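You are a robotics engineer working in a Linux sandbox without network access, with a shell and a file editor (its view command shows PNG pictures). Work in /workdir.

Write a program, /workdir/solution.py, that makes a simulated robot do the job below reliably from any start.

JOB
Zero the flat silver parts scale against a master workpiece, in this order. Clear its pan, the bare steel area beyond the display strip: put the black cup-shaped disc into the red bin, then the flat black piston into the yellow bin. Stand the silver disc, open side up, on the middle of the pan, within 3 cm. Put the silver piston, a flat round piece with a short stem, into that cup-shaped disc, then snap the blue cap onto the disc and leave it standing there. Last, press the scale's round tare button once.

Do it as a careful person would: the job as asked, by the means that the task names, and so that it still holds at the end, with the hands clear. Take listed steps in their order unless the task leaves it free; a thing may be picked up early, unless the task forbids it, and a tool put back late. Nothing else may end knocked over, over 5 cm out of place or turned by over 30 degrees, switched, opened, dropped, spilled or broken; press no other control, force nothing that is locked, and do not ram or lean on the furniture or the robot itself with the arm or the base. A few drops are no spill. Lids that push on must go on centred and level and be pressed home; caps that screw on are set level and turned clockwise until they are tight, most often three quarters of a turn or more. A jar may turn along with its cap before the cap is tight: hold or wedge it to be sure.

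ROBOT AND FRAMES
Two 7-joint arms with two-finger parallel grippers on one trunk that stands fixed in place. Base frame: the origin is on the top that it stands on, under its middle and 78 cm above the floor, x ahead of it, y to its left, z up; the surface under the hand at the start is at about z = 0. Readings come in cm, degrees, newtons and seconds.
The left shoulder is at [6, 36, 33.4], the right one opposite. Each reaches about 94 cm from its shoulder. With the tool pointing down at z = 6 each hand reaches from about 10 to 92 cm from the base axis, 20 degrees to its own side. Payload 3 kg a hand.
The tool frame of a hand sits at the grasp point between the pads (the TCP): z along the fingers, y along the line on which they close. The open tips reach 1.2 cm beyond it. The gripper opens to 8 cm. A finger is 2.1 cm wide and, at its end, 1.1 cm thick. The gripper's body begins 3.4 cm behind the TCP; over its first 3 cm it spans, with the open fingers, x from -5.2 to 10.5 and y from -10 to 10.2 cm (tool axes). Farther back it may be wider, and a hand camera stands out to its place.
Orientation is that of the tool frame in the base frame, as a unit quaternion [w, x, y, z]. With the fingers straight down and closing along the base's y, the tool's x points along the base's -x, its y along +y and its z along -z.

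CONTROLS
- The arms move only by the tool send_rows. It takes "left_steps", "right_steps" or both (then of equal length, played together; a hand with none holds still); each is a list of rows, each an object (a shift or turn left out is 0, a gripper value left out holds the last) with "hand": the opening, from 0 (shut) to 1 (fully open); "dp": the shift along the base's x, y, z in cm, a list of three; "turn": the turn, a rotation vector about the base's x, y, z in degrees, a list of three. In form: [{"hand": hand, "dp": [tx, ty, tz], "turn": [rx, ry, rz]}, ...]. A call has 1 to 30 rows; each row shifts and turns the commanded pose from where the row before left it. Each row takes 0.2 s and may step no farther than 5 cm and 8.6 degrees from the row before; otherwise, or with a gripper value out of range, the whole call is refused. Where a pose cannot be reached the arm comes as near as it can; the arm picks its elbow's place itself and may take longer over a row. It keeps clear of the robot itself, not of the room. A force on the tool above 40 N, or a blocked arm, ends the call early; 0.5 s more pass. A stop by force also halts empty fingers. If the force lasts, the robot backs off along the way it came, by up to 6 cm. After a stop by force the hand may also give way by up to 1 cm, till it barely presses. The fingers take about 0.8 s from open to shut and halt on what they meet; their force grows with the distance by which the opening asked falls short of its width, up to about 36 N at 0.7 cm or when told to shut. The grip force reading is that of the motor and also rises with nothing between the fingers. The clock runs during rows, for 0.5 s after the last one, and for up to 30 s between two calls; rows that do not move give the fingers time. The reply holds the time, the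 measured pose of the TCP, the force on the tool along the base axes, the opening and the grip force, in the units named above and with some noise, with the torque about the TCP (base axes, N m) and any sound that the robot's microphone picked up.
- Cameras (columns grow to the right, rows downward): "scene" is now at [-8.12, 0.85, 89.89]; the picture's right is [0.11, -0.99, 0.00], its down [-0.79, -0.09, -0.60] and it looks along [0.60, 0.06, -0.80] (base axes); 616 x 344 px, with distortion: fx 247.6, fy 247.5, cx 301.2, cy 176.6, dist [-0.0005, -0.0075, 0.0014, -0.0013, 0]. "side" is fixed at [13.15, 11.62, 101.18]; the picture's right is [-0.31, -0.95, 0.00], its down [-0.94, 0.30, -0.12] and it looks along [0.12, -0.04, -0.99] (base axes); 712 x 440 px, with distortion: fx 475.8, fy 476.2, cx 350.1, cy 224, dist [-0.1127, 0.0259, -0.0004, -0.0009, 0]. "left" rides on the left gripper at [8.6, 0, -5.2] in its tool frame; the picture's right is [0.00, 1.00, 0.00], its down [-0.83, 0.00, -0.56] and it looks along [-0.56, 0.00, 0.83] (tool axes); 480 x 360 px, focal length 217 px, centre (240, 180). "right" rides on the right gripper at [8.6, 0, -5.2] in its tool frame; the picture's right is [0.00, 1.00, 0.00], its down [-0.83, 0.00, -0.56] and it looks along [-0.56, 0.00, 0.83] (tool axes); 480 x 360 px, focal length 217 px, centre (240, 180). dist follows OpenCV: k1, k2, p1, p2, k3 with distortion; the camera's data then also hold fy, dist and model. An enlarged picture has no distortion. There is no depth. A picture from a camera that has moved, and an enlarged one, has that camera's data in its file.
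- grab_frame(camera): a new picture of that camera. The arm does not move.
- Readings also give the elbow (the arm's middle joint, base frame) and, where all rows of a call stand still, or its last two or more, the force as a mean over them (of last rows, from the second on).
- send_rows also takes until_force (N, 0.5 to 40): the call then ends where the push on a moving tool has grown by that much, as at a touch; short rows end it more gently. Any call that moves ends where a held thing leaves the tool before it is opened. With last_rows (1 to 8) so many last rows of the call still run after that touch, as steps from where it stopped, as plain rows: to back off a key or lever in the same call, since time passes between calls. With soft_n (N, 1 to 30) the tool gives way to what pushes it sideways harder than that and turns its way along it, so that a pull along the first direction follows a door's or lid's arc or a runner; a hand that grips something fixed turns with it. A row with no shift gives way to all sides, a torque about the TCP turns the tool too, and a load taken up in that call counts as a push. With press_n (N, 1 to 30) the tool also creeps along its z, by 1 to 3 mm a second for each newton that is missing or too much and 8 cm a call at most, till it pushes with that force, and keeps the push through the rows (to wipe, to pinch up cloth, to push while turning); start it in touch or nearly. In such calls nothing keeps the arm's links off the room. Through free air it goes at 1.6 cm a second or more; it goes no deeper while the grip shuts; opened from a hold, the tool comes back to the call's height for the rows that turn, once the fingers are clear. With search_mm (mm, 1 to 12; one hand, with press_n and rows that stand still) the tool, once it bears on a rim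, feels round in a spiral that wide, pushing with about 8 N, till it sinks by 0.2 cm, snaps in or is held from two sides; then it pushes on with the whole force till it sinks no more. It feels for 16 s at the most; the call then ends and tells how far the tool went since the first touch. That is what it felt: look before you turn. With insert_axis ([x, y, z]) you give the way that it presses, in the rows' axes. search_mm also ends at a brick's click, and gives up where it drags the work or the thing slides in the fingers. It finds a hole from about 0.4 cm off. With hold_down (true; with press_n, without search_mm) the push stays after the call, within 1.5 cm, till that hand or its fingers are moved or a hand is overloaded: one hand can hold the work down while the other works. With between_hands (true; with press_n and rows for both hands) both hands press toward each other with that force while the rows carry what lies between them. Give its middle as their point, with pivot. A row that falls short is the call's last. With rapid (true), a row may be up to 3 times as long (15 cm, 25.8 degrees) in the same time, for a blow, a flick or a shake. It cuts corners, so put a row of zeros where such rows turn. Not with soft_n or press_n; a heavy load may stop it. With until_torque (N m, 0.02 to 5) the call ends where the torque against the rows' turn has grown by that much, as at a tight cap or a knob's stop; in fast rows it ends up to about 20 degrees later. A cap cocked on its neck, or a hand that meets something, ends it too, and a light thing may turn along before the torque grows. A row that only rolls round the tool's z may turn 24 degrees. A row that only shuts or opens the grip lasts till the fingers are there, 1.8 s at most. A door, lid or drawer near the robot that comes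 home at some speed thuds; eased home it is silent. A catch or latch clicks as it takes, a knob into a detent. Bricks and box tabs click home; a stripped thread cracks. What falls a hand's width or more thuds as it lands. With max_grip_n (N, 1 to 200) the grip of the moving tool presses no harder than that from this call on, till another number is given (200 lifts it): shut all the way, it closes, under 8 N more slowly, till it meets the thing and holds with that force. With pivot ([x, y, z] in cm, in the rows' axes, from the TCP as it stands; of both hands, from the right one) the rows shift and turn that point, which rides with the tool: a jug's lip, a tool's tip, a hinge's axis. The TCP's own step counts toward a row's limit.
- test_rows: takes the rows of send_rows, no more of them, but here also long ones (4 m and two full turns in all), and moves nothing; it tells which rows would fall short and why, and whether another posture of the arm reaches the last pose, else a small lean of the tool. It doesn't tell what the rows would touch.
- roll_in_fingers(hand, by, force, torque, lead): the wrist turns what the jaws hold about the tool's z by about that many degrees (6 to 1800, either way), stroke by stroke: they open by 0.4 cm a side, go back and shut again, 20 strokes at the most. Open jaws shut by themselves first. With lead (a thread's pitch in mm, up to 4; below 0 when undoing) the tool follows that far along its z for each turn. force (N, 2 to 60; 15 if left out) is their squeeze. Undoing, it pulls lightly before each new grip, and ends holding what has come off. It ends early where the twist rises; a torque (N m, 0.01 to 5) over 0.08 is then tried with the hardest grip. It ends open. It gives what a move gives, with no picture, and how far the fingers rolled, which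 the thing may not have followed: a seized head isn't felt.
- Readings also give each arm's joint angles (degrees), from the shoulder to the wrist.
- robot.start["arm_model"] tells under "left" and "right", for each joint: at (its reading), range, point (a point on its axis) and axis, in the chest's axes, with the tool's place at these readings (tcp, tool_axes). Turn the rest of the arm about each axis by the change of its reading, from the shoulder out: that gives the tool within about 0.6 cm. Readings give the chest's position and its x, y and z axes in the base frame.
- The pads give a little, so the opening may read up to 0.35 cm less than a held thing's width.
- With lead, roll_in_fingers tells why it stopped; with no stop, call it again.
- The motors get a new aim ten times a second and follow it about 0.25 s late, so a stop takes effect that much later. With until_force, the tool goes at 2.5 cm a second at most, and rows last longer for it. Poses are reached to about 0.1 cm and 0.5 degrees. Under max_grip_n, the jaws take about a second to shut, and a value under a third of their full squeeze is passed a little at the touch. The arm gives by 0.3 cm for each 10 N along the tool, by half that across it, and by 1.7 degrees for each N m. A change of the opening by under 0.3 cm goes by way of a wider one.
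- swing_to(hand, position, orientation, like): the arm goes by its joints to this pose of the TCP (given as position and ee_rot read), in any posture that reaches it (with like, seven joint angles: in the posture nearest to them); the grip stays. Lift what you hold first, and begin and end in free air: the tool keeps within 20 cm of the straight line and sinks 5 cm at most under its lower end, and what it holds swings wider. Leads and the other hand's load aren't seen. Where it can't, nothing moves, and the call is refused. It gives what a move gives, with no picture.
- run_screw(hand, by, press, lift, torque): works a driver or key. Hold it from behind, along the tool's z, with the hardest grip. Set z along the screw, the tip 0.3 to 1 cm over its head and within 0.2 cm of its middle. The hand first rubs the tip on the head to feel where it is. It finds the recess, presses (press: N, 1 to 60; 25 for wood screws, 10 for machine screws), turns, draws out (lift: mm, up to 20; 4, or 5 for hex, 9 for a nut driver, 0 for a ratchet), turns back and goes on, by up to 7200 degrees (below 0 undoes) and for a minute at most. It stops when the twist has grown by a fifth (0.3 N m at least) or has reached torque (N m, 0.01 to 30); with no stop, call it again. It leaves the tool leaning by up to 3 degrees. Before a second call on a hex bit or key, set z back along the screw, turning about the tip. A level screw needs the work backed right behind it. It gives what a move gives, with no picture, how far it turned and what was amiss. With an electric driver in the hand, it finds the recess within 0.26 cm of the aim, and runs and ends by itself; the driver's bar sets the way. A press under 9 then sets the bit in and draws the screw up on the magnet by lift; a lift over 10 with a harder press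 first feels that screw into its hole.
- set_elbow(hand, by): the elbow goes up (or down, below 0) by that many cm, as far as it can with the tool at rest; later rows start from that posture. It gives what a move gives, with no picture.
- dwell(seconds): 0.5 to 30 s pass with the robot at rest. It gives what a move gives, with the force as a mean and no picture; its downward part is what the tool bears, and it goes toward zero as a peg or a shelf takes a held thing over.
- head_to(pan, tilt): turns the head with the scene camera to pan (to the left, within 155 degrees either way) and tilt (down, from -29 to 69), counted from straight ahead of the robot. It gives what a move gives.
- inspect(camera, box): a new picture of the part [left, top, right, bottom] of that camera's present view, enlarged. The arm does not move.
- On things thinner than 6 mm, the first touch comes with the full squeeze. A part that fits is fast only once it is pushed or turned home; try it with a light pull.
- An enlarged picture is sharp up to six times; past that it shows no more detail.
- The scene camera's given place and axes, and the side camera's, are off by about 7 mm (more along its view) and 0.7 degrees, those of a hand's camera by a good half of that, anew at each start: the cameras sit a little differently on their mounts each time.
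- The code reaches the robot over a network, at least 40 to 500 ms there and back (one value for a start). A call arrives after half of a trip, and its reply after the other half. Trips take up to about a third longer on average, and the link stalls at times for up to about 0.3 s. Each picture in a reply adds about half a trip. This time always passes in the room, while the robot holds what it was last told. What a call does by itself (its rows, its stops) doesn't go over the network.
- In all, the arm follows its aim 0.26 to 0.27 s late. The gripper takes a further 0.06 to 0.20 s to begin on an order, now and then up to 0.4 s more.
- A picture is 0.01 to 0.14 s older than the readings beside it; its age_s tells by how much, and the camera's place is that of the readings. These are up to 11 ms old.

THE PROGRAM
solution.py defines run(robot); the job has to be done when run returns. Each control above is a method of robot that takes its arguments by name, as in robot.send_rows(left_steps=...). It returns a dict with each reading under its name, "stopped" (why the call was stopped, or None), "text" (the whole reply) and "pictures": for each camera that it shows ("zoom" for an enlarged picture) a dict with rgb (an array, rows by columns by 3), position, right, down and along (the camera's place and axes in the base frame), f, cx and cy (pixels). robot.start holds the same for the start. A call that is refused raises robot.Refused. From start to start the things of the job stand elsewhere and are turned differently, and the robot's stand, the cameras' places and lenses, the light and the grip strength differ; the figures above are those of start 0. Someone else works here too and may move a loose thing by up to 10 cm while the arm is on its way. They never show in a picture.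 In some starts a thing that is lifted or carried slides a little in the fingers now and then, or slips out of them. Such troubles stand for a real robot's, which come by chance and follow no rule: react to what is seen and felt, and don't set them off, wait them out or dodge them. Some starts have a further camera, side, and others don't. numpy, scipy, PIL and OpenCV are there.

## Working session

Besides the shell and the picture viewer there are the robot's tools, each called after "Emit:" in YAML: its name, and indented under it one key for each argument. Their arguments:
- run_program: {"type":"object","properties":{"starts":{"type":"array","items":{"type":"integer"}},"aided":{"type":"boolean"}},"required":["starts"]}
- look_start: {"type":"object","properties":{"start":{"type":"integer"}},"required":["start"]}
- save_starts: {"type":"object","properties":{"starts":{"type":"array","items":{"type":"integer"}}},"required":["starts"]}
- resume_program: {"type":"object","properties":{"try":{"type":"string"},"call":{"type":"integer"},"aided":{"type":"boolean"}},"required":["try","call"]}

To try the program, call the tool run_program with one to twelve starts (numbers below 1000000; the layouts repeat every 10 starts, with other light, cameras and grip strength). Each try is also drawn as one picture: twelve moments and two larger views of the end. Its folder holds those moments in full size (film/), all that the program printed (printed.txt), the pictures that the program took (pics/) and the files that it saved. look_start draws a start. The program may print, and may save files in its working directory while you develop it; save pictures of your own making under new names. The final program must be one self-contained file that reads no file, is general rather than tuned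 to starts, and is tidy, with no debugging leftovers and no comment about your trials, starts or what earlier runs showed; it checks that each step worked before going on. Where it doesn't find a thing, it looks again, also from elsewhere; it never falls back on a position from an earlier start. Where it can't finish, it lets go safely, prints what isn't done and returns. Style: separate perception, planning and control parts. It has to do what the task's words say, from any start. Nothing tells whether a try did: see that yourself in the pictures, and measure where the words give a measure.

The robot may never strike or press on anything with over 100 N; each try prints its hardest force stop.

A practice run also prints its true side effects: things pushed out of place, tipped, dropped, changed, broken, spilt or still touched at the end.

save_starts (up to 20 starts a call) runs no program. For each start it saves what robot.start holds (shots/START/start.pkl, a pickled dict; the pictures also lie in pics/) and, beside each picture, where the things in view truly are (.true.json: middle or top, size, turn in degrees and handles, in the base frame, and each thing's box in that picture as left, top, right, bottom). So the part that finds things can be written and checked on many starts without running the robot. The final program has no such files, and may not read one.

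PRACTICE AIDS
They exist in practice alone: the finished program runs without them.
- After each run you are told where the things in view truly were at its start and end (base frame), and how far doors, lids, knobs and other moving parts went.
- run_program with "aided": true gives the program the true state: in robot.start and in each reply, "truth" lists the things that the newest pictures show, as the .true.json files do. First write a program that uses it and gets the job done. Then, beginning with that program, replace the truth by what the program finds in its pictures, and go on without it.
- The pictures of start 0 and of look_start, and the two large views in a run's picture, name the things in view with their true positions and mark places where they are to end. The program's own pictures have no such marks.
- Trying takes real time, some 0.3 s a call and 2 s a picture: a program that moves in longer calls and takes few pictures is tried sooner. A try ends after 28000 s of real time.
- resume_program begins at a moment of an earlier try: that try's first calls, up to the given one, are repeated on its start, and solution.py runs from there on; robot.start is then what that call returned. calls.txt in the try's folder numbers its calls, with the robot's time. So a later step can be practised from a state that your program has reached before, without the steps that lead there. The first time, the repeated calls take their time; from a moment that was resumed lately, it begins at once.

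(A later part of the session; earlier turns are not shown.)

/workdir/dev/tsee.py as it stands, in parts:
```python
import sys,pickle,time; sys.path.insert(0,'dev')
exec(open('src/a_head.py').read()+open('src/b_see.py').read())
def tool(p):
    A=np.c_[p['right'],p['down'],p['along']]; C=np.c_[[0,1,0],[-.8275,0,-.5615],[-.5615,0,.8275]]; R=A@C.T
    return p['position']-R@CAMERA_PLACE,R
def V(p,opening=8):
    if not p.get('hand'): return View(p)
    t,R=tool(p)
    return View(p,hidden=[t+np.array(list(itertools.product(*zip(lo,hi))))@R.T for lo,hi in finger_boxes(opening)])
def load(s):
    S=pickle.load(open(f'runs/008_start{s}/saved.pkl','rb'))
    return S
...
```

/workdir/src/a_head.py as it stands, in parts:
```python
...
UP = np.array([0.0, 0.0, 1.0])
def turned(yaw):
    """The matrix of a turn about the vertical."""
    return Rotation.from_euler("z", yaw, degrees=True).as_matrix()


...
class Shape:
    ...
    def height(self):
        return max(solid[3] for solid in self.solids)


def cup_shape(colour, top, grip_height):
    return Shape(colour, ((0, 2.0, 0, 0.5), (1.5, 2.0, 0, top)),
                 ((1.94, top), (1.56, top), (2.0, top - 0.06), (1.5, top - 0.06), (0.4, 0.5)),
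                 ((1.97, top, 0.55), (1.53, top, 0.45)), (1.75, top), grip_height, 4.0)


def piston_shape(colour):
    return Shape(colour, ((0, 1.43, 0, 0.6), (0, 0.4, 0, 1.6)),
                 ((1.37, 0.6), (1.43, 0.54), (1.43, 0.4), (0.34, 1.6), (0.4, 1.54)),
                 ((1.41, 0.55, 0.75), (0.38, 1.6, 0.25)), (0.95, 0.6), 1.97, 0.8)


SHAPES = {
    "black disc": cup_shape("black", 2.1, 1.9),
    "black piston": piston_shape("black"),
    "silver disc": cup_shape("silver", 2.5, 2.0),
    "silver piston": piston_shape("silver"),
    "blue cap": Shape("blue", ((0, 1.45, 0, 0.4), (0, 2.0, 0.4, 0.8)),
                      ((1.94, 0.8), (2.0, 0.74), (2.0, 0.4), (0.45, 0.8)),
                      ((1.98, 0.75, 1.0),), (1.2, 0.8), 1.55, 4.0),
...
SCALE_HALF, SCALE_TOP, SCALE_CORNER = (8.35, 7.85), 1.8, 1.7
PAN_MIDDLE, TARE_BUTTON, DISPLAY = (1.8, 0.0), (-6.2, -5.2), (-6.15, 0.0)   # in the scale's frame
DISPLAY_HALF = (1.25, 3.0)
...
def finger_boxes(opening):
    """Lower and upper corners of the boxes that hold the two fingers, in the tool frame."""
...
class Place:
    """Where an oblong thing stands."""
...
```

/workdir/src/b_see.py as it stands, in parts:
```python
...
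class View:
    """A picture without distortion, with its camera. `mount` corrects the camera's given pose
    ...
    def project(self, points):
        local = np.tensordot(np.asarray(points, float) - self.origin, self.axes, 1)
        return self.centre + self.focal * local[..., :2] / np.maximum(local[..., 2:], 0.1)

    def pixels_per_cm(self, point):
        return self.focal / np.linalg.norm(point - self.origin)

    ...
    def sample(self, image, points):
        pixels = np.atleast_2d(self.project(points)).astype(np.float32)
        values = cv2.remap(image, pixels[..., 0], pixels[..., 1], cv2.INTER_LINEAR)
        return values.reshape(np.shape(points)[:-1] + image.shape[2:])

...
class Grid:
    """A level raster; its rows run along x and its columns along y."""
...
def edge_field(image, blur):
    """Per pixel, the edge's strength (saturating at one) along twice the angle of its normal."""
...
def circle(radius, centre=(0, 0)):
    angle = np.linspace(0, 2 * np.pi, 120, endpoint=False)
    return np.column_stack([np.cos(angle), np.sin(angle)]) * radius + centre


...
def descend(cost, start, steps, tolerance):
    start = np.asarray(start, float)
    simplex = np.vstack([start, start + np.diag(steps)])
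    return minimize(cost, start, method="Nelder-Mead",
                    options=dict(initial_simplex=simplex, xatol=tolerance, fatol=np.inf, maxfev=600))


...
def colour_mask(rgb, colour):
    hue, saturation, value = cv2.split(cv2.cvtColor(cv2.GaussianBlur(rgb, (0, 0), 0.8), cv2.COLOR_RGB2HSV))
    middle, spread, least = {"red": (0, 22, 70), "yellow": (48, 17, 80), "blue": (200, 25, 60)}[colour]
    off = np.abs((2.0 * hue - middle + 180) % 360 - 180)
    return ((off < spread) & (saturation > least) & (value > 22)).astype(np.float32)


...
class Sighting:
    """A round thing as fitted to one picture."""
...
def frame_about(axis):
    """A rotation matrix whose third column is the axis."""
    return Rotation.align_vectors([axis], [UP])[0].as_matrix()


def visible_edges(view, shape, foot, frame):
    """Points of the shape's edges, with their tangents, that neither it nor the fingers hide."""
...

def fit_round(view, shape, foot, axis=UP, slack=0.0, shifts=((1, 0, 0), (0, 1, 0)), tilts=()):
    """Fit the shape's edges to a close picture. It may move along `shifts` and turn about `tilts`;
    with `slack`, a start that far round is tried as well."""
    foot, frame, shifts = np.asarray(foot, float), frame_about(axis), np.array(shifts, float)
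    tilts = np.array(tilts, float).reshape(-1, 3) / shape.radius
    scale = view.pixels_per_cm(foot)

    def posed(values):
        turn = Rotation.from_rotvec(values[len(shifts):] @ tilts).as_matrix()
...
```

```bash
cd /workdir; python - <<'E'
s=open('src/b_see.py').read()
a=s.index("def fit_round(")
s=s[:a]+'''def edge_pixels(view, points, tangents, foot, frame):
    """Where edge points fall in the picture, and twice the angle of their normals as complex numbers."""
    pixels = view.project(foot + np.stack([points, points + 0.01 * tangents]) @ frame.T)
    normals = -((pixels[1] - pixels[0]) @ [1, 1j]) ** 2
    return pixels[0], normals / (np.abs(normals) + 1e-12)


def place_round(view, shape, foot, frame, slack):
    """The place within `slack` of `foot` that fits the picture best, to about a millimetre."""
    ray = foot + shape.face[1] * frame[:, 2] - view.origin
    scale = view.focal / (ray @ view.axes[:, 2])
    field = edge_field(view.rgb, max(0.04 * scale, 0.8)) @ np.array([1, 1j], np.complex64)
    points, tangents = visible_edges(view, shape, foot, frame)
    rows, columns = (np.arange(n) - n // 2 for n in field.shape)
    within = np.hypot(rows[:, None], columns) < slack * scale
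    best = (-np.inf, foot)
    for stretch in np.linspace(-0.06, 0.06, 7):
        pixels, normals = edge_pixels(view, points, tangents, foot + stretch * ray, frame)
        kernel = np.zeros_like(field)
        np.add.at(kernel, tuple(np.clip(pixels[:, ::-1].round(), 0, np.array(field.shape) - 1).astype(int).T), normals)
        scores = np.where(within, correlate(field, kernel, "same", "fft").real, -np.inf)
        i, j = np.unravel_index(np.argmax(scores), scores.shape)
        if scores[i, j] > best[0]:
            shift = view.axes[:, :2] @ [columns[j], rows[i]] * (1 + stretch) / scale
            best = (scores[i, j], foot + stretch * ray + shift)
    return best[1]


def fit_round(view, shape, foot, axis=UP, slack=0.0, tilts=()):
    """Fit the shape's edges to a close picture, starting within `slack` of `foot`.
    It may shift freely and turn about the axes in `tilts`."""
    foot, frame = np.asarray(foot, float), frame_about(axis)
    if slack:
        foot = place_round(view, shape, foot, frame, slack)
    ray = foot + shape.face[1] * frame[:, 2] - view.origin
    shifts = frame_about(ray).T * np.array([[1], [1], [0.5 * np.linalg.norm(ray) / shape.radius]])
    tilts = np.array(tilts, float).reshape(-1, 3) / shape.radius

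    def posed(values):
        axes = Rotation.from_rotvec(values[3:] @ tilts).as_matrix() @ frame
        return foot + values[:3] @ shifts + shape.face[1] * (frame - axes)[:, 2], axes

    def misfit(values):
        pixels, normals = edge_pixels(view, points, tangents, *posed(values))
        edges = cv2.remap(field, pixels[None].astype(np.float32), None, cv2.INTER_LINEAR)[0]
        return -np.mean(edges[:, 0] * normals.real + edges[:, 1] * normals.imag)

    values = np.zeros(3 + len(tilts))
    for blur in (0.04, 0.022, 0.013):
        field = edge_field(view.rgb, max(blur * view.pixels_per_cm(foot), 0.8))
        points, tangents = visible_edges(view, shape, *posed(values))
        if len(points) < 40:
            return Sighting(foot, axis, 0.0)
        fit = descend(misfit, values, np.full(len(values), blur), 0.002)
        values = fit.x
    place, axes = posed(values)
    return Sighting(place, axes[:, 2], -fit.fun)


def settled(view, shape, sighting, floor):
    """The sighting's foot, slid along the line of sight until it stands on the level `floor`."""
    ray = sighting.foot + shape.face[1] * UP - view.origin
    return sighting.foot + ray * (floor - sighting.foot[2]) / ray[2]


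def face_colour(view, shape, sighting):
    """Whether the upper face of a thing on the bare table looks blue, black or silver."""
    def ring(radius, z):
        return sighting.foot + np.column_stack([circle(radius), np.full(120, z)]) @ frame_about(sighting.axis).T

    face, around = ring(*shape.face), ring(shape.radius + 0.9, 0)
    if view.sample(colour_mask(view.rgb, "blue"), face).mean() > 0.7:
        return "blue"
    grey = cv2.cvtColor(view.rgb, cv2.COLOR_RGB2GRAY)
    return "black" if np.median(view.sample(grey, face)) < 0.68 * np.median(view.sample(grey, around)) else "silver"


def fit_mount(looks, height):
    """A hand camera's mount error from looks at one still point of known height.
    Each look is the picture and the point in the camera's axes. Also gives each look's misfit."""
    def misfits(values):
        errors = []
        for picture, seen in looks:
            view = View(picture, values[:6])
            error = (np.r_[values[6:], height] - view.origin) @ view.axes - seen
            errors.append(error @ frame_about(seen) * [1, 1, 0.1])
        return np.array(errors)

    first = View(looks[0][0])
    prior = 0.01 / np.array([0.5, 0.5, 0.5, 0.008, 0.008, 0.008])
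    fit = least_squares(lambda values: np.r_[misfits(values).ravel(), values[:6] * prior],
                        np.r_[np.zeros(6), (first.origin + first.axes @ looks[0][1])[:2]],
                        loss="soft_l1", f_scale=0.015, x_scale=[1, 1, 1, 0.05, 0.05, 0.05, 1, 1])
    return fit.x[:6], np.linalg.norm(misfits(fit.x), axis=1)


def display_reads_zero(view, scale):
    """Whether the display shows two signs of which the first is a ring: '0 g'."""
    grid = Grid(DISPLAY, np.subtract(DISPLAY_HALF, 0.2), 0.025)
    points = grid.points(SCALE_TOP)[::-1, ::-1] @ turned(scale.yaw).T + [scale.x, scale.y, 0]
    grey = view.sample(cv2.cvtColor(view.rgb, cv2.COLOR_RGB2GRAY), points)
    shade = cv2.morphologyEx(cv2.GaussianBlur(grey, (0, 0), 1), cv2.MORPH_BLACKHAT, np.ones((21, 21)))
    _, ink = cv2.threshold(shade, 0, 255, cv2.THRESH_OTSU)
    contours, links = cv2.findContours(ink, cv2.RETR_CCOMP, cv2.CHAIN_APPROX_SIMPLE)
    boxes = [cv2.boundingRect(contour) for contour in contours]
    signs = sorted((box[0], k) for k, box in enumerate(boxes) if links[0, k, 3] < 0 and box[3] * grid.step > 0.8)
    if len(signs) != 2:
        return False
    first = signs[0][1]
    return any(links[0, k, 3] == first and box[3] > 0.55 * boxes[first][3] for k, box in enumerate(boxes))


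'''
open('src/b_see.py','w').write(s)
E
cat > dev/tsee3.py <<'E'
import sys; sys.path.insert(0,'dev')
from tsee import *
N={'cap':'blue cap','bd':'black disc','bp':'black piston','cup':'silver disc','pis':'silver piston','tare':'tare button'}
res={}
for s in range(12):
    S=load(s)
    for k in S:
        if '_c_' not in k: continue
        a=k.split('_')[-1]; v=V(S[k]); X=np.array(S[k]['X']); X[2]=1.8*(a in('bd','bp','tare')); sh=SHAPES[N[a]]; t0=time.time()
        f=fit_round(v,sh,X,slack=1.2); dt=time.time()-t0
        oth='silver piston' if a in('cap','bd','cup','tare') else 'silver disc'
        w=fit_round(v,SHAPES[oth],X,slack=1.2); e=fit_round(v,sh,X+[0,2.5,0],slack=.6)
        res.setdefault(a,[]).append([f.score,w.score,e.score,np.linalg.norm(settled(v,sh,f,X[2])-X),f.foot[2]-X[2],face_colour(v,sh,f)==sh.colour,dt])
np.set_printoptions(precision=2,suppress=True,linewidth=150)
print('score wrong empty err dz colour time')
for a,r in res.items():
    r=np.array(r); print(a,len(r),r.min(0),np.median(r,0),r.max(0))
S=pickle.load(open('runs/005_start0/saved.pkl','rb'))
for a in ('cap','cup','bd','pis','bp'):
    looks=[]; sh=SHAPES[N[a]]; fl=1.8*(a in('bd','bp'))
    for k in S:
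        if k.split('_')[0]!=a: continue
        v=View(S[k]); X=np.array(S[k]['X']); X[2]=fl; f=fit_round(v,sh,X,slack=1.2); looks.append((S[k],(f.foot+sh.face[1]*UP-v.origin)@v.axes))
    m,e=fit_mount(looks,fl+sh.face[1]); print(a,m[:3].round(3),np.degrees(m[3:]).round(2),(e*10).round(2))
E
timeout 550 python -u dev/tsee3.py
```

```text
score wrong empty err dz colour time
bd 22 [ 0.58  0.2  -0.01  0.06 -0.86  0.    0.39] [0.63 0.39 0.06 0.38 0.24 1.   0.6 ] [0.69 0.41 0.12 0.64 1.02 1.   0.75]
pis 24 [ 0.49  0.17  0.03  0.02 -0.93  1.    0.39] [0.57 0.28 0.05 0.38 0.22 1.   0.51] [0.61 0.3  0.07 0.66 0.97 1.   0.7 ]
cap 21 [ 0.66  0.21  0.01  0.05 -0.87  1.    0.4 ] [0.67 0.24 0.02 0.37 0.36 1.   0.52] [0.71 0.26 0.58 0.73 1.04 1.   0.65]
tare 16 [ 0.63  0.15  0.12  0.04 -0.37  1.    0.39] [0.69 0.18 0.2  0.34 0.39 1.   0.5 ] [0.78 0.43 0.27 0.51 1.19 1.   0.63]
bp 12 [0.46 0.21 0.05 0.07 0.05 1.   0.39] [0.52 0.24 0.09 0.36 0.91 1.   0.53] [0.59 0.29 0.16 0.62 1.15 1.   0.63]
cup 12 [ 0.63  0.2  -0.    0.16 -0.68  1.    0.4 ] [0.69 0.3  0.04 0.37 0.13 1.   0.57] [0.72 0.34 0.09 0.7  0.73 1.   0.64]
cap [-0.03 -0.11 -0.14] [ 0.2  -0.07  0.32] [0.15 0.17 0.13 0.21 0.11 0.1  0.15 0.2  0.08]
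cup [-0.04 -0.12 -0.14] [ 0.14 -0.    0.32] [0.14 0.1  0.05 0.12 0.11 0.15 0.09 0.05 0.12]
bd [-0.01 -0.1  -0.14] [ 0.2  -0.19  0.27] [0.12 0.23 0.19 0.09 0.13 0.17]
pis [-0.    0.09 -0.06] [ 0.01  0.32 -0.28] [0.08 0.07 0.03]
bp [-0.02 -0.43 -0.21] [-1.32 -0.09  0.29] [1.23 0.24 0.58 1.21 0.32 1.12]
```

```bash
cd /workdir; cat > dev/t4.py <<'E'
import sys; sys.path.insert(0,'dev')
from tsee import *
S=pickle.load(open('runs/005_start0/saved.pkl','rb')); c,pos=pickle.load(open('dev/cal5.pkl','rb'))
def draw(v,sh,f,col=(255,0,0)):
    im=cv2.resize((255*(v.rgb/255)**.6).astype(np.uint8),None,fx=1.1,fy=1.1); P,T=visible_edges(v,sh,f.foot,frame_about(f.axis))
    for u in (v.project(f.foot+P@frame_about(f.axis).T)[::2]+.5)*1.1: im[int(np.clip(u[1],0,395)),int(np.clip(u[0],0,527))]=col
    return im
if __name__=='__main__':
  out=[]
  for k in S:
    a=k.split('_')[0]
    if a not in('bp','pis'): continue
    v=View(S[k],c[:6]); sh=SHAPES['black piston']; f=fit_round(v,sh,pos[a],slack=1.2); print(k,(f.foot-pos[a]).round(2),round(f.score,2)); out.append(draw(v,sh,f))
  cv2.imwrite('dev/m.png',np.vstack([np.hstack(out[i:i+3]) for i in (0,3,6)])[:,:,::-1])
E
python dev/t4.py
```

```text
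pis_18 [ 0.13  0.   -0.11] 0.59
pis_19 [ 0.12  0.04 -0.11] 0.59
pis_20 [ 0.18  0.   -0.13] 0.57
bp_27 [-0.7  -0.01  0.88] 0.51
bp_28 [-0.08  0.    0.26] 0.59
bp_29 [-0.32  0.01  0.25] 0.66
bp_30 [ 0.01 -0.68  0.89] 0.48
bp_31 [-0.01 -0.17  0.55] 0.49
bp_32 [-0.02 -0.65  0.57] 0.4
```

View /workdir/dev/m.png

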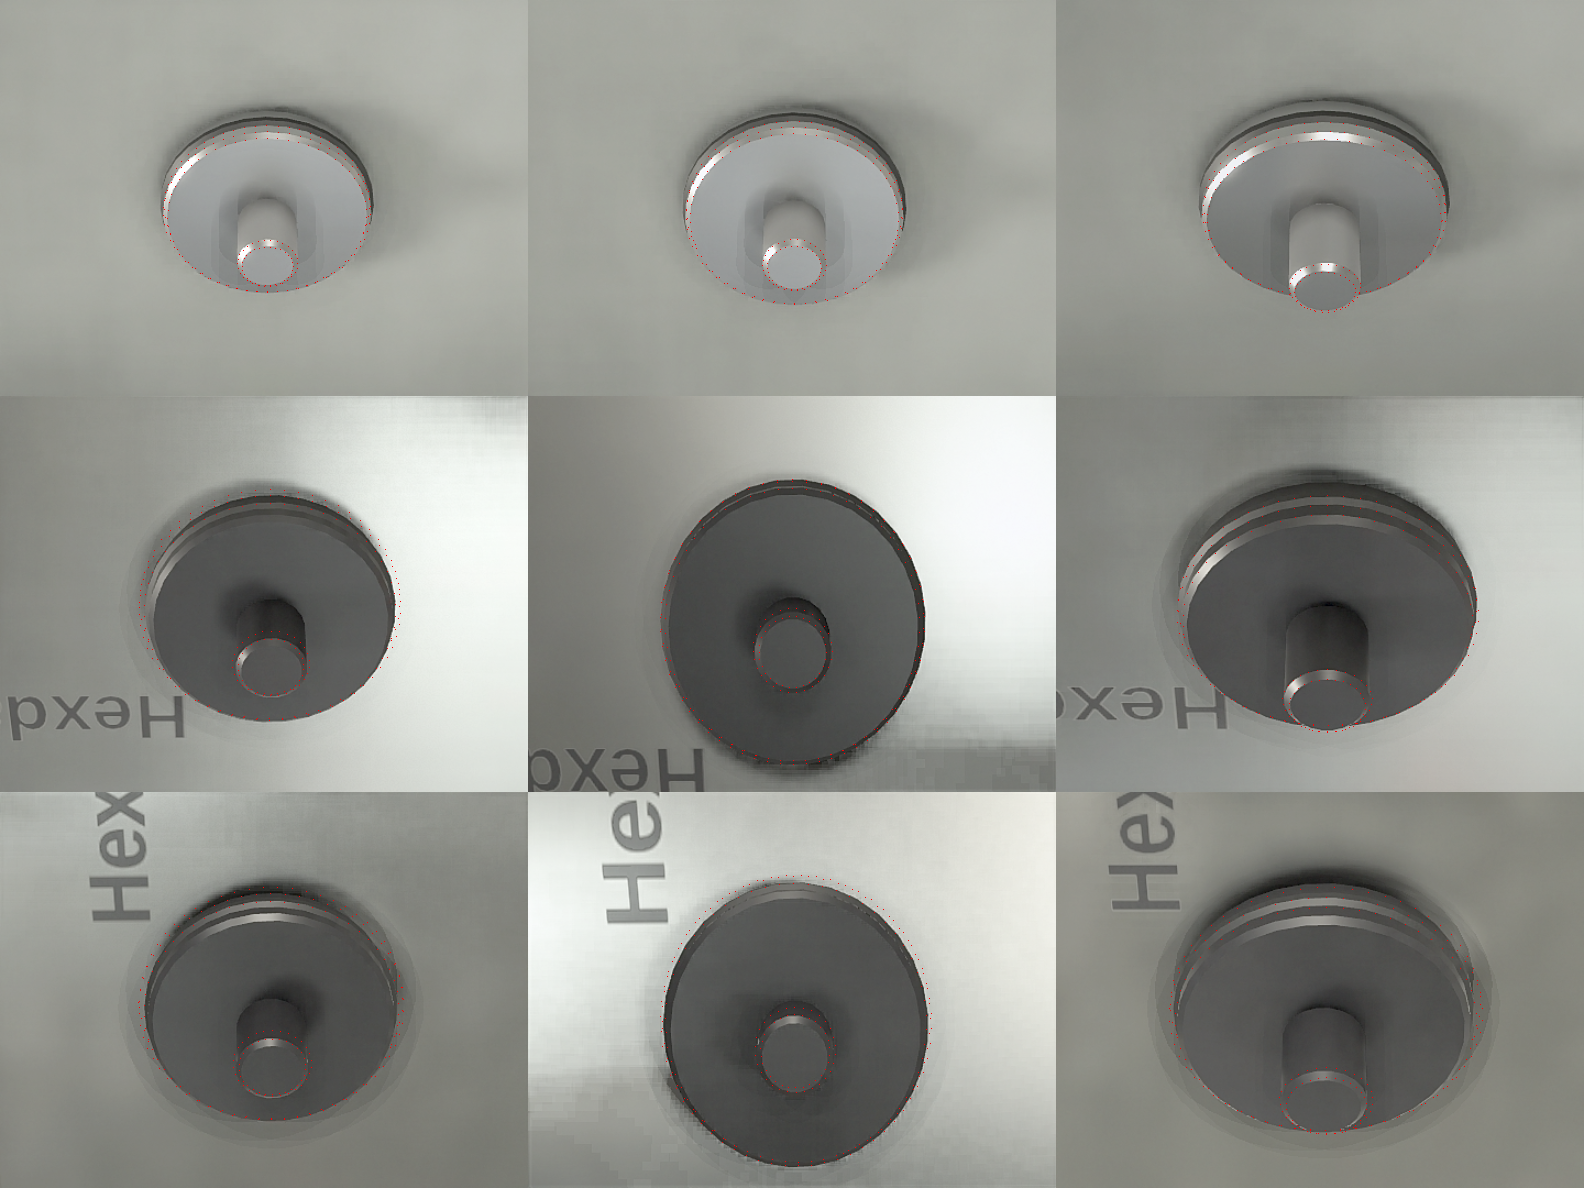

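```bash
cd /workdir; cat > dev/t5.py <<'E'
import sys; sys.path.insert(0,'dev')
from tsee import *
from scipy.ndimage import maximum_filter
S=pickle.load(open('runs/005_start0/saved.pkl','rb')); c,pos=pickle.load(open('dev/cal5.pkl','rb'))
out=[]
for names,rs,zs in ((('pis','bp'),np.arange(1.25,1.6,.005),np.arange(-.05,.7,.005)),(('pis','bp'),np.arange(.25,.5,.005),np.arange(1.4,1.7,.005)),(('cap',),np.arange(1.8,2.1,.005),np.arange(.3,.9,.005)),(('cup','bd'),np.arange(1.4,2.1,.005),np.arange(-.2,.1,.005))):
    M=np.zeros((len(zs),len(rs)))
    for k in S:
        a=k.split('_')[0]
        if a not in names: continue
        v=View(S[k],c[:6]); F=edge_field(v.rgb,.8); U=np.c_[circle(1),np.zeros(120)]; d=v.origin-pos[a]; d[2]=0; d/=np.linalg.norm(d)
        for j,z in enumerate(zs):
            W=U if (z>.57 and a!='cap') or z>.77 or a in('cup','bd') else U[U@d>-.1]
            zz=z+{'cup':2.5,'bd':2.1}.get(a,0)
            P=(rs[:,None,None]*W+zz*UP).reshape(-1,3); px,n=edge_pixels(v,P,np.cross(UP,P),pos[a],np.eye(3)); e=cv2.remap(F,px[None].astype(np.float32),None,1)[0]
            M[j]+=(e[:,0]*n.real+e[:,1]*n.imag).reshape(len(rs),-1).mean(1)
    pk=np.argwhere((M==maximum_filter(M,7))&(M>M.max()*.5)); print(names,[(float(round(rs[i],3)),float(round(zs[j],3)),float(round(M[j,i]/M.max(),2))) for j,i in sorted(pk.tolist(),key=lambda p:-M[p[0],p[1]])[:12]])
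E
python dev/t5.py
```

```text
('pis', 'bp') [(1.48, 0.33, 1.0), (1.475, 0.115, 0.85), (1.475, 0.46, 0.74), (1.395, 0.22, 0.71), (1.45, 0.57, 0.69), (1.365, 0.61, 0.66), (1.39, -0.05, 0.65), (1.4, 0.325, 0.63), (1.365, 0.375, 0.57), (1.365, 0.45, 0.54), (1.365, 0.525, 0.53), (1.33, 0.02, 0.52)]
('pis', 'bp') [(0.4, 1.495, 1.0), (0.335, 1.585, 0.91)]
('cap',) [(2.0, 0.51, 1.0), (1.995, 0.76, 0.98), (1.935, 0.82, 0.89)]
('cup', 'bd') [(1.5, -0.07, 1.0), (1.555, 0.005, 0.92), (1.995, -0.07, 0.9), (1.93, 0.01, 0.87)]
```

```bash
cd /workdir; python - <<'E'
s=open('src/a_head.py').read()
s=s.replace("((1.37, 0.6), (1.43, 0.54), (1.43, 0.4), (0.34, 1.6), (0.4, 1.54)),","((1.365, 0.6), (1.425, 0.535), (1.425, 0.38), (1.475, 0.33), (1.475, 0.2), (0.335, 1.6), (0.4, 1.52)),")
s=s.replace("((0, 1.43, 0, 0.6), (0, 0.4, 0, 1.6)),","((0, 1.43, 0, 0.6), (0, 1.48, 0.2, 0.33), (0, 0.4, 0, 1.6)),")
s=s.replace("((1.94, top), (1.56, top), (2.0, top - 0.06), (1.5, top - 0.06), (0.4, 0.5))","((1.935, top), (1.56, top), (1.995, top - 0.07), (1.5, top - 0.07), (0.4, 0.5))")
s=s.replace("((1.94, 0.8), (2.0, 0.74), (2.0, 0.4), (0.45, 0.8))","((1.935, 0.8), (1.995, 0.735), (2.0, 0.48), (0.45, 0.8))")
open('src/a_head.py','w').write(s)
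E
python dev/t4.py; python dev/tsee3.py; cat > dev/t6.py <<'E'
import sys; sys.path.insert(0,'dev')
from t4 import *
H=pickle.load(open('runs/006_start0/saved.pkl','rb')); out=[]
for k,n in(('heldpis','silver piston'),('above','silver piston'),('in','silver piston'),('cabove','blue cap'),('cin','blue cap'),('above','silver disc')):
    p=H[k]; t,R=tool(p); v=View(p,c[:6],[t+np.array(list(itertools.product(*zip(lo,hi))))@R.T for lo,hi in finger_boxes(p['grip'])]); sh=SHAPES[n]
    X=t-sh.grip_height*UP if 'disc' not in n else np.array([33.235,10.126,1.8])
    f=fit_round(v,sh,X,slack=.5); g=fit_round(v,sh,f.foot,tilts=[R[:,1]]); print(k,n,(f.foot-X).round(3),round(f.score,2),(g.foot-X).round(3),round(g.tilt,2),round(g.score,2),(settled(v,sh,f,X[2])-X).round(3)); out.append(draw(v,sh,g))
cv2.imwrite('dev/m.png',np.vstack([np.hstack(out[i:i+3]) for i in (0,3)])[:,:,::-1])
v=View(H['end'],c[:6]); print(display_reads_zero(v,Place(31.5,10.2,0)))
E
python dev/t6.py
```

```text
pis_18 [ 0.11  0.   -0.08] 0.6
pis_19 [ 0.12  0.04 -0.09] 0.61
pis_20 [ 0.14  0.   -0.1 ] 0.59
bp_27 [-0.5  -0.01  0.63] 0.51
bp_28 [-0.03  0.01  0.08] 0.63
bp_29 [-0.34  0.01  0.27] 0.6
bp_30 [ 0.01 -0.69  0.92] 0.44
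bp_31 [ 0.   -0.01  0.11] 0.61
bp_32 [-0.   -0.29  0.24] 0.49
score wrong empty err dz colour time
bd 22 [ 0.59  0.18 -0.01  0.06 -0.83  0.    0.43] [0.64 0.35 0.06 0.38 0.26 1.   0.58] [0.69 0.38 0.14 0.65 1.04 1.   0.74]
pis 24 [ 0.37  0.19  0.03  0.03 -0.89  1.    0.4 ] [0.58 0.28 0.06 0.38 0.1  1.   0.6 ] [0.62 0.31 0.08 0.71 0.98 1.   0.73]
cap 21 [ 0.67  0.21  0.01  0.05 -0.81  1.    0.39] [0.7  0.23 0.03 0.36 0.42 1.   0.56] [0.73 0.27 0.71 0.73 1.1  1.   0.84]
tare 16 [ 0.63  0.15  0.12  0.04 -0.37  1.    0.37] [0.69 0.17 0.2  0.34 0.39 1.   0.56] [0.78 0.5  0.27 0.51 1.19 1.   0.78]
bp 12 [ 0.5   0.22  0.05  0.06 -0.11  1.    0.52] [0.55 0.24 0.09 0.37 0.3  1.   0.62] [0.6  0.27 0.14 0.69 1.1  1.   0.84]
cup 12 [ 0.62  0.17  0.    0.16 -0.65  1.    0.47] [0.69 0.24 0.05 0.36 0.14 1.   0.59] [0.72 0.34 0.08 0.71 0.76 1.   0.76]
cap [-0.02 -0.09 -0.11] [ 0.25 -0.08  0.31] [0.17 0.18 0.13 0.21 0.06 0.04 0.15 0.18 0.09]
cup [-0.04 -0.11 -0.14] [0.17 0.   0.33] [0.14 0.13 0.07 0.12 0.09 0.15 0.09 0.03 0.13]
bd [-0.   -0.09 -0.12] [ 0.22 -0.2   0.27] [0.11 0.2  0.17 0.07 0.14 0.17]
pis [ 0.    0.07 -0.08] [ 0.08  0.34 -0.33] [0.08 0.08 0.02]
bp [-0.18 -0.27 -0.23] [-0.67  0.39  0.55] [0.95 0.17 0.6  1.26 0.53 1.28]
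heldpis silver piston [-0.286 -0.022  0.273] 0.55 [ 0.152 -0.031 -0.076] 2.06 0.65 [ 0.076 -0.021  0.   ]
above silver piston [ 0.087 -0.02  -0.083] 0.64 [ 0.095 -0.022 -0.058] 1.17 0.64 [-0.022 -0.02   0.   ]
in silver piston [ 0.068 -0.024 -0.066] 0.65 [ 0.049 -0.026 -0.108] 2.07 0.66 [-0.018 -0.024  0.   ]
cabove blue cap [-0.023 -0.019  0.052] 0.66 [ 0.014 -0.031  0.032] 0.44 0.67 [ 0.049 -0.045  0.   ]
cin blue cap [-0.044 -0.01   0.067] 0.67 [-0.006 -0.024  0.046] 0.45 0.68 [ 0.048 -0.044  0.   ]
above silver disc [ 0.072 -0.012  0.01 ] 0.52 [ 0.054 -0.012  0.018] 0.2 0.54 [ 0.085 -0.012  0.   ]
True
```

```bash
cd /workdir; python - <<'E'
s=open('src/b_see.py').read()
a=s.index("def place_round("); b=s.index("def settled(")
s=s[:a]+'''def rough_places(view, shape, foot, frame, slack, depth):
    """The best few places within `slack` across the line of sight and `depth` along it."""
    ray = foot + shape.face[1] * frame[:, 2] - view.origin
    scale, distance = view.focal / (ray @ view.axes[:, 2]), np.linalg.norm(ray)
    field = edge_field(view.rgb, max(0.025 * scale, 0.8)) @ np.array([1, 1j], np.complex64)
    points, tangents = visible_edges(view, shape, foot, frame)
    rows, columns = (np.arange(n) - n // 2 for n in field.shape)
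    within = np.hypot(rows[:, None], columns) < slack * scale
    found, count = [], int(np.ceil(depth / distance / 0.015))
    for stretch in 0.015 * np.arange(-count, count + 1):
        pixels, normals = edge_pixels(view, points, tangents, foot + stretch * ray, frame)
        kernel = np.zeros_like(field)
        np.add.at(kernel, tuple(np.clip(pixels[:, ::-1].round(), 0, np.array(field.shape) - 1).astype(int).T), normals)
        scores = np.where(within, correlate(field, kernel, "same", "fft").real, -np.inf)
        i, j = np.unravel_index(np.argmax(scores), scores.shape)
        across = view.axes[:, :2] @ [columns[j], rows[i]] / scale
        seen = (ray + across) * ray[2] / (ray + across)[2] if depth == 0 else (ray + across) * (1 + stretch)
        found.append((scores[i, j], foot + seen - ray))
    return [place for _, place in sorted(found, key=lambda item: -item[0])[:3]]


def fit_round(view, shape, foot, axis=UP, slack=1.0, depth=0.0, tilts=()):
    """Fit the shape's edges to a close picture, starting within `slack` of `foot`. Without `depth`
    it keeps its height. It may turn about the axes in `tilts`."""
    foot, frame = np.asarray(foot, float), frame_about(axis)
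    ray = foot + shape.face[1] * frame[:, 2] - view.origin
    shifts = frame_about(ray).T * [[1], [1], [0.5 * np.linalg.norm(ray) / shape.radius]] if depth else np.eye(3)[:2]
    tilts = np.array(tilts, float).reshape(-1, 3) / shape.radius
    blurs = (0.024, 0.013)
    fields = [edge_field(view.rgb, max(blur * view.pixels_per_cm(foot), 0.8)) for blur in blurs]

    def refine(start):
        def posed(values):
            axes = Rotation.from_rotvec(values[len(shifts):] @ tilts).as_matrix() @ frame
            return start + values[:len(shifts)] @ shifts + shape.face[1] * (frame - axes)[:, 2], axes

        def misfit(values):
            pixels, normals = edge_pixels(view, points, tangents, *posed(values))
            edges = cv2.remap(field, pixels[None].astype(np.float32), None, cv2.INTER_LINEAR)[0]
            return -np.mean(edges[:, 0] * normals.real + edges[:, 1] * normals.imag)

        best = np.zeros(len(shifts) + len(tilts))
        for blur, field in zip(blurs, fields):
            points, tangents = visible_edges(view, shape, *posed(best))
            if len(points) < 40:
                return Sighting(foot, axis, 0.0)
            best = descend(misfit, best, np.full(len(best), blur), 0.002).x
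        place, axes = posed(best)
        return Sighting(place, axes[:, 2], -misfit(best))

    if len(visible_edges(view, shape, foot, frame)[0]) < 40:
        return Sighting(foot, axis, 0.0)
    return max(map(refine, rough_places(view, shape, foot, frame, slack, depth)), key=lambda seen: seen.score)


'''+s[b:]
open('src/b_see.py','w').write(s)
E
sed -i 's/slack=1.2)/slack=1.2,depth=1.4)/g' dev/t4.py dev/tsee3.py; sed -i 's/f=fit_round(v,sh,X,slack=.5); g=fit_round(v,sh,f.foot,tilts=\[R\[:,1\]\])/f=fit_round(v,sh,X,slack=.5); g=fit_round(v,sh,X,slack=.6,depth=.6,tilts=[R[:,1]])/' dev/t6.py; python dev/t4.py; python dev/tsee3.py; python dev/t6.py
```

```text
pis_18 [ 0.11  0.   -0.07] 0.6
pis_19 [ 0.12  0.04 -0.1 ] 0.61
pis_20 [ 0.14  0.   -0.1 ] 0.59
bp_27 [-0.03  0.01 -0.  ] 0.66
bp_28 [-0.03  0.01  0.08] 0.62
bp_29 [ 0.02  0.01 -0.04] 0.63
bp_30 [ 0.01  0.02 -0.04] 0.57
bp_31 [ 0.   -0.01  0.1 ] 0.6
bp_32 [-0.01  0.06 -0.07] 0.53
score wrong empty err dz colour time
bd 22 [ 0.58  0.29 -0.02  0.06 -0.82  0.    0.72] [0.64 0.34 0.05 0.38 0.26 1.   0.97] [0.69 0.37 0.08 0.65 1.03 1.   1.28]
pis 24 [ 0.44  0.21  0.02  0.03 -0.89  1.    0.66] [0.59 0.29 0.06 0.38 0.1  1.   0.93] [0.62 0.31 0.09 0.69 0.99 1.   1.26]
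cap 21 [ 0.67  0.21  0.    0.05 -0.81  1.    0.56] [0.7  0.24 0.02 0.36 0.42 1.   0.93] [0.72 0.27 0.13 0.72 1.1  1.   1.1 ]
tare 16 [ 0.62  0.15  0.1   0.03 -0.56  1.    0.7 ] [0.72 0.17 0.18 0.35 0.19 1.   0.89] [0.77 0.5  0.24 0.48 1.19 1.   1.14]
bp 12 [ 0.57  0.23  0.03  0.09 -0.83  1.    0.81] [0.61 0.26 0.07 0.35 0.15 1.   0.96] [0.64 0.28 0.13 0.72 0.74 1.   1.21]
cup 12 [ 0.62  0.23  0.    0.16 -0.65  1.    0.67] [0.69 0.26 0.03 0.36 0.14 1.   0.92] [0.73 0.33 0.07 0.71 0.76 1.   1.22]
cap [-0.03 -0.1  -0.12] [ 0.23 -0.07  0.31] [0.18 0.18 0.13 0.21 0.06 0.04 0.14 0.17 0.09]
cup [-0.04 -0.11 -0.14] [ 0.18 -0.    0.33] [0.15 0.12 0.07 0.12 0.09 0.14 0.09 0.03 0.13]
bd [-0.01 -0.09 -0.12] [ 0.21 -0.19  0.27] [0.11 0.2  0.18 0.08 0.14 0.17]
pis [ 0.    0.07 -0.08] [ 0.09  0.31 -0.3 ] [0.08 0.07 0.01]
bp [-0.05 -0.12 -0.15] [0.08 0.03 0.37] [0.05 0.08 0.03 0.09 0.1  0.08]
heldpis silver piston [-0.007 -0.03   0.   ] 0.58 [ 0.118 -0.023 -0.076] 1.11 0.66 [-0.007 -0.03   0.   ]
above silver piston [-0.008 -0.013  0.   ] 0.6 [ 0.087 -0.021 -0.069] 0.53 0.65 [-0.008 -0.013  0.   ]
in silver piston [-0.007 -0.027  0.   ] 0.62 [ 0.045 -0.027 -0.107] 2.14 0.66 [-0.007 -0.027  0.   ]
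cabove blue cap [ 0.036 -0.038  0.   ] 0.62 [ 0.015 -0.031  0.031] 0.47 0.67 [ 0.036 -0.038  0.   ]
cin blue cap [ 0.03  -0.036  0.   ] 0.59 [-0.007 -0.023  0.046] 0.43 0.68 [ 0.03  -0.036  0.   ]
above silver disc [ 0.083 -0.012 -0.   ] 0.53 [ 0.054 -0.013  0.008] 0.32 0.54 [ 0.083 -0.012  0.   ]
True
```

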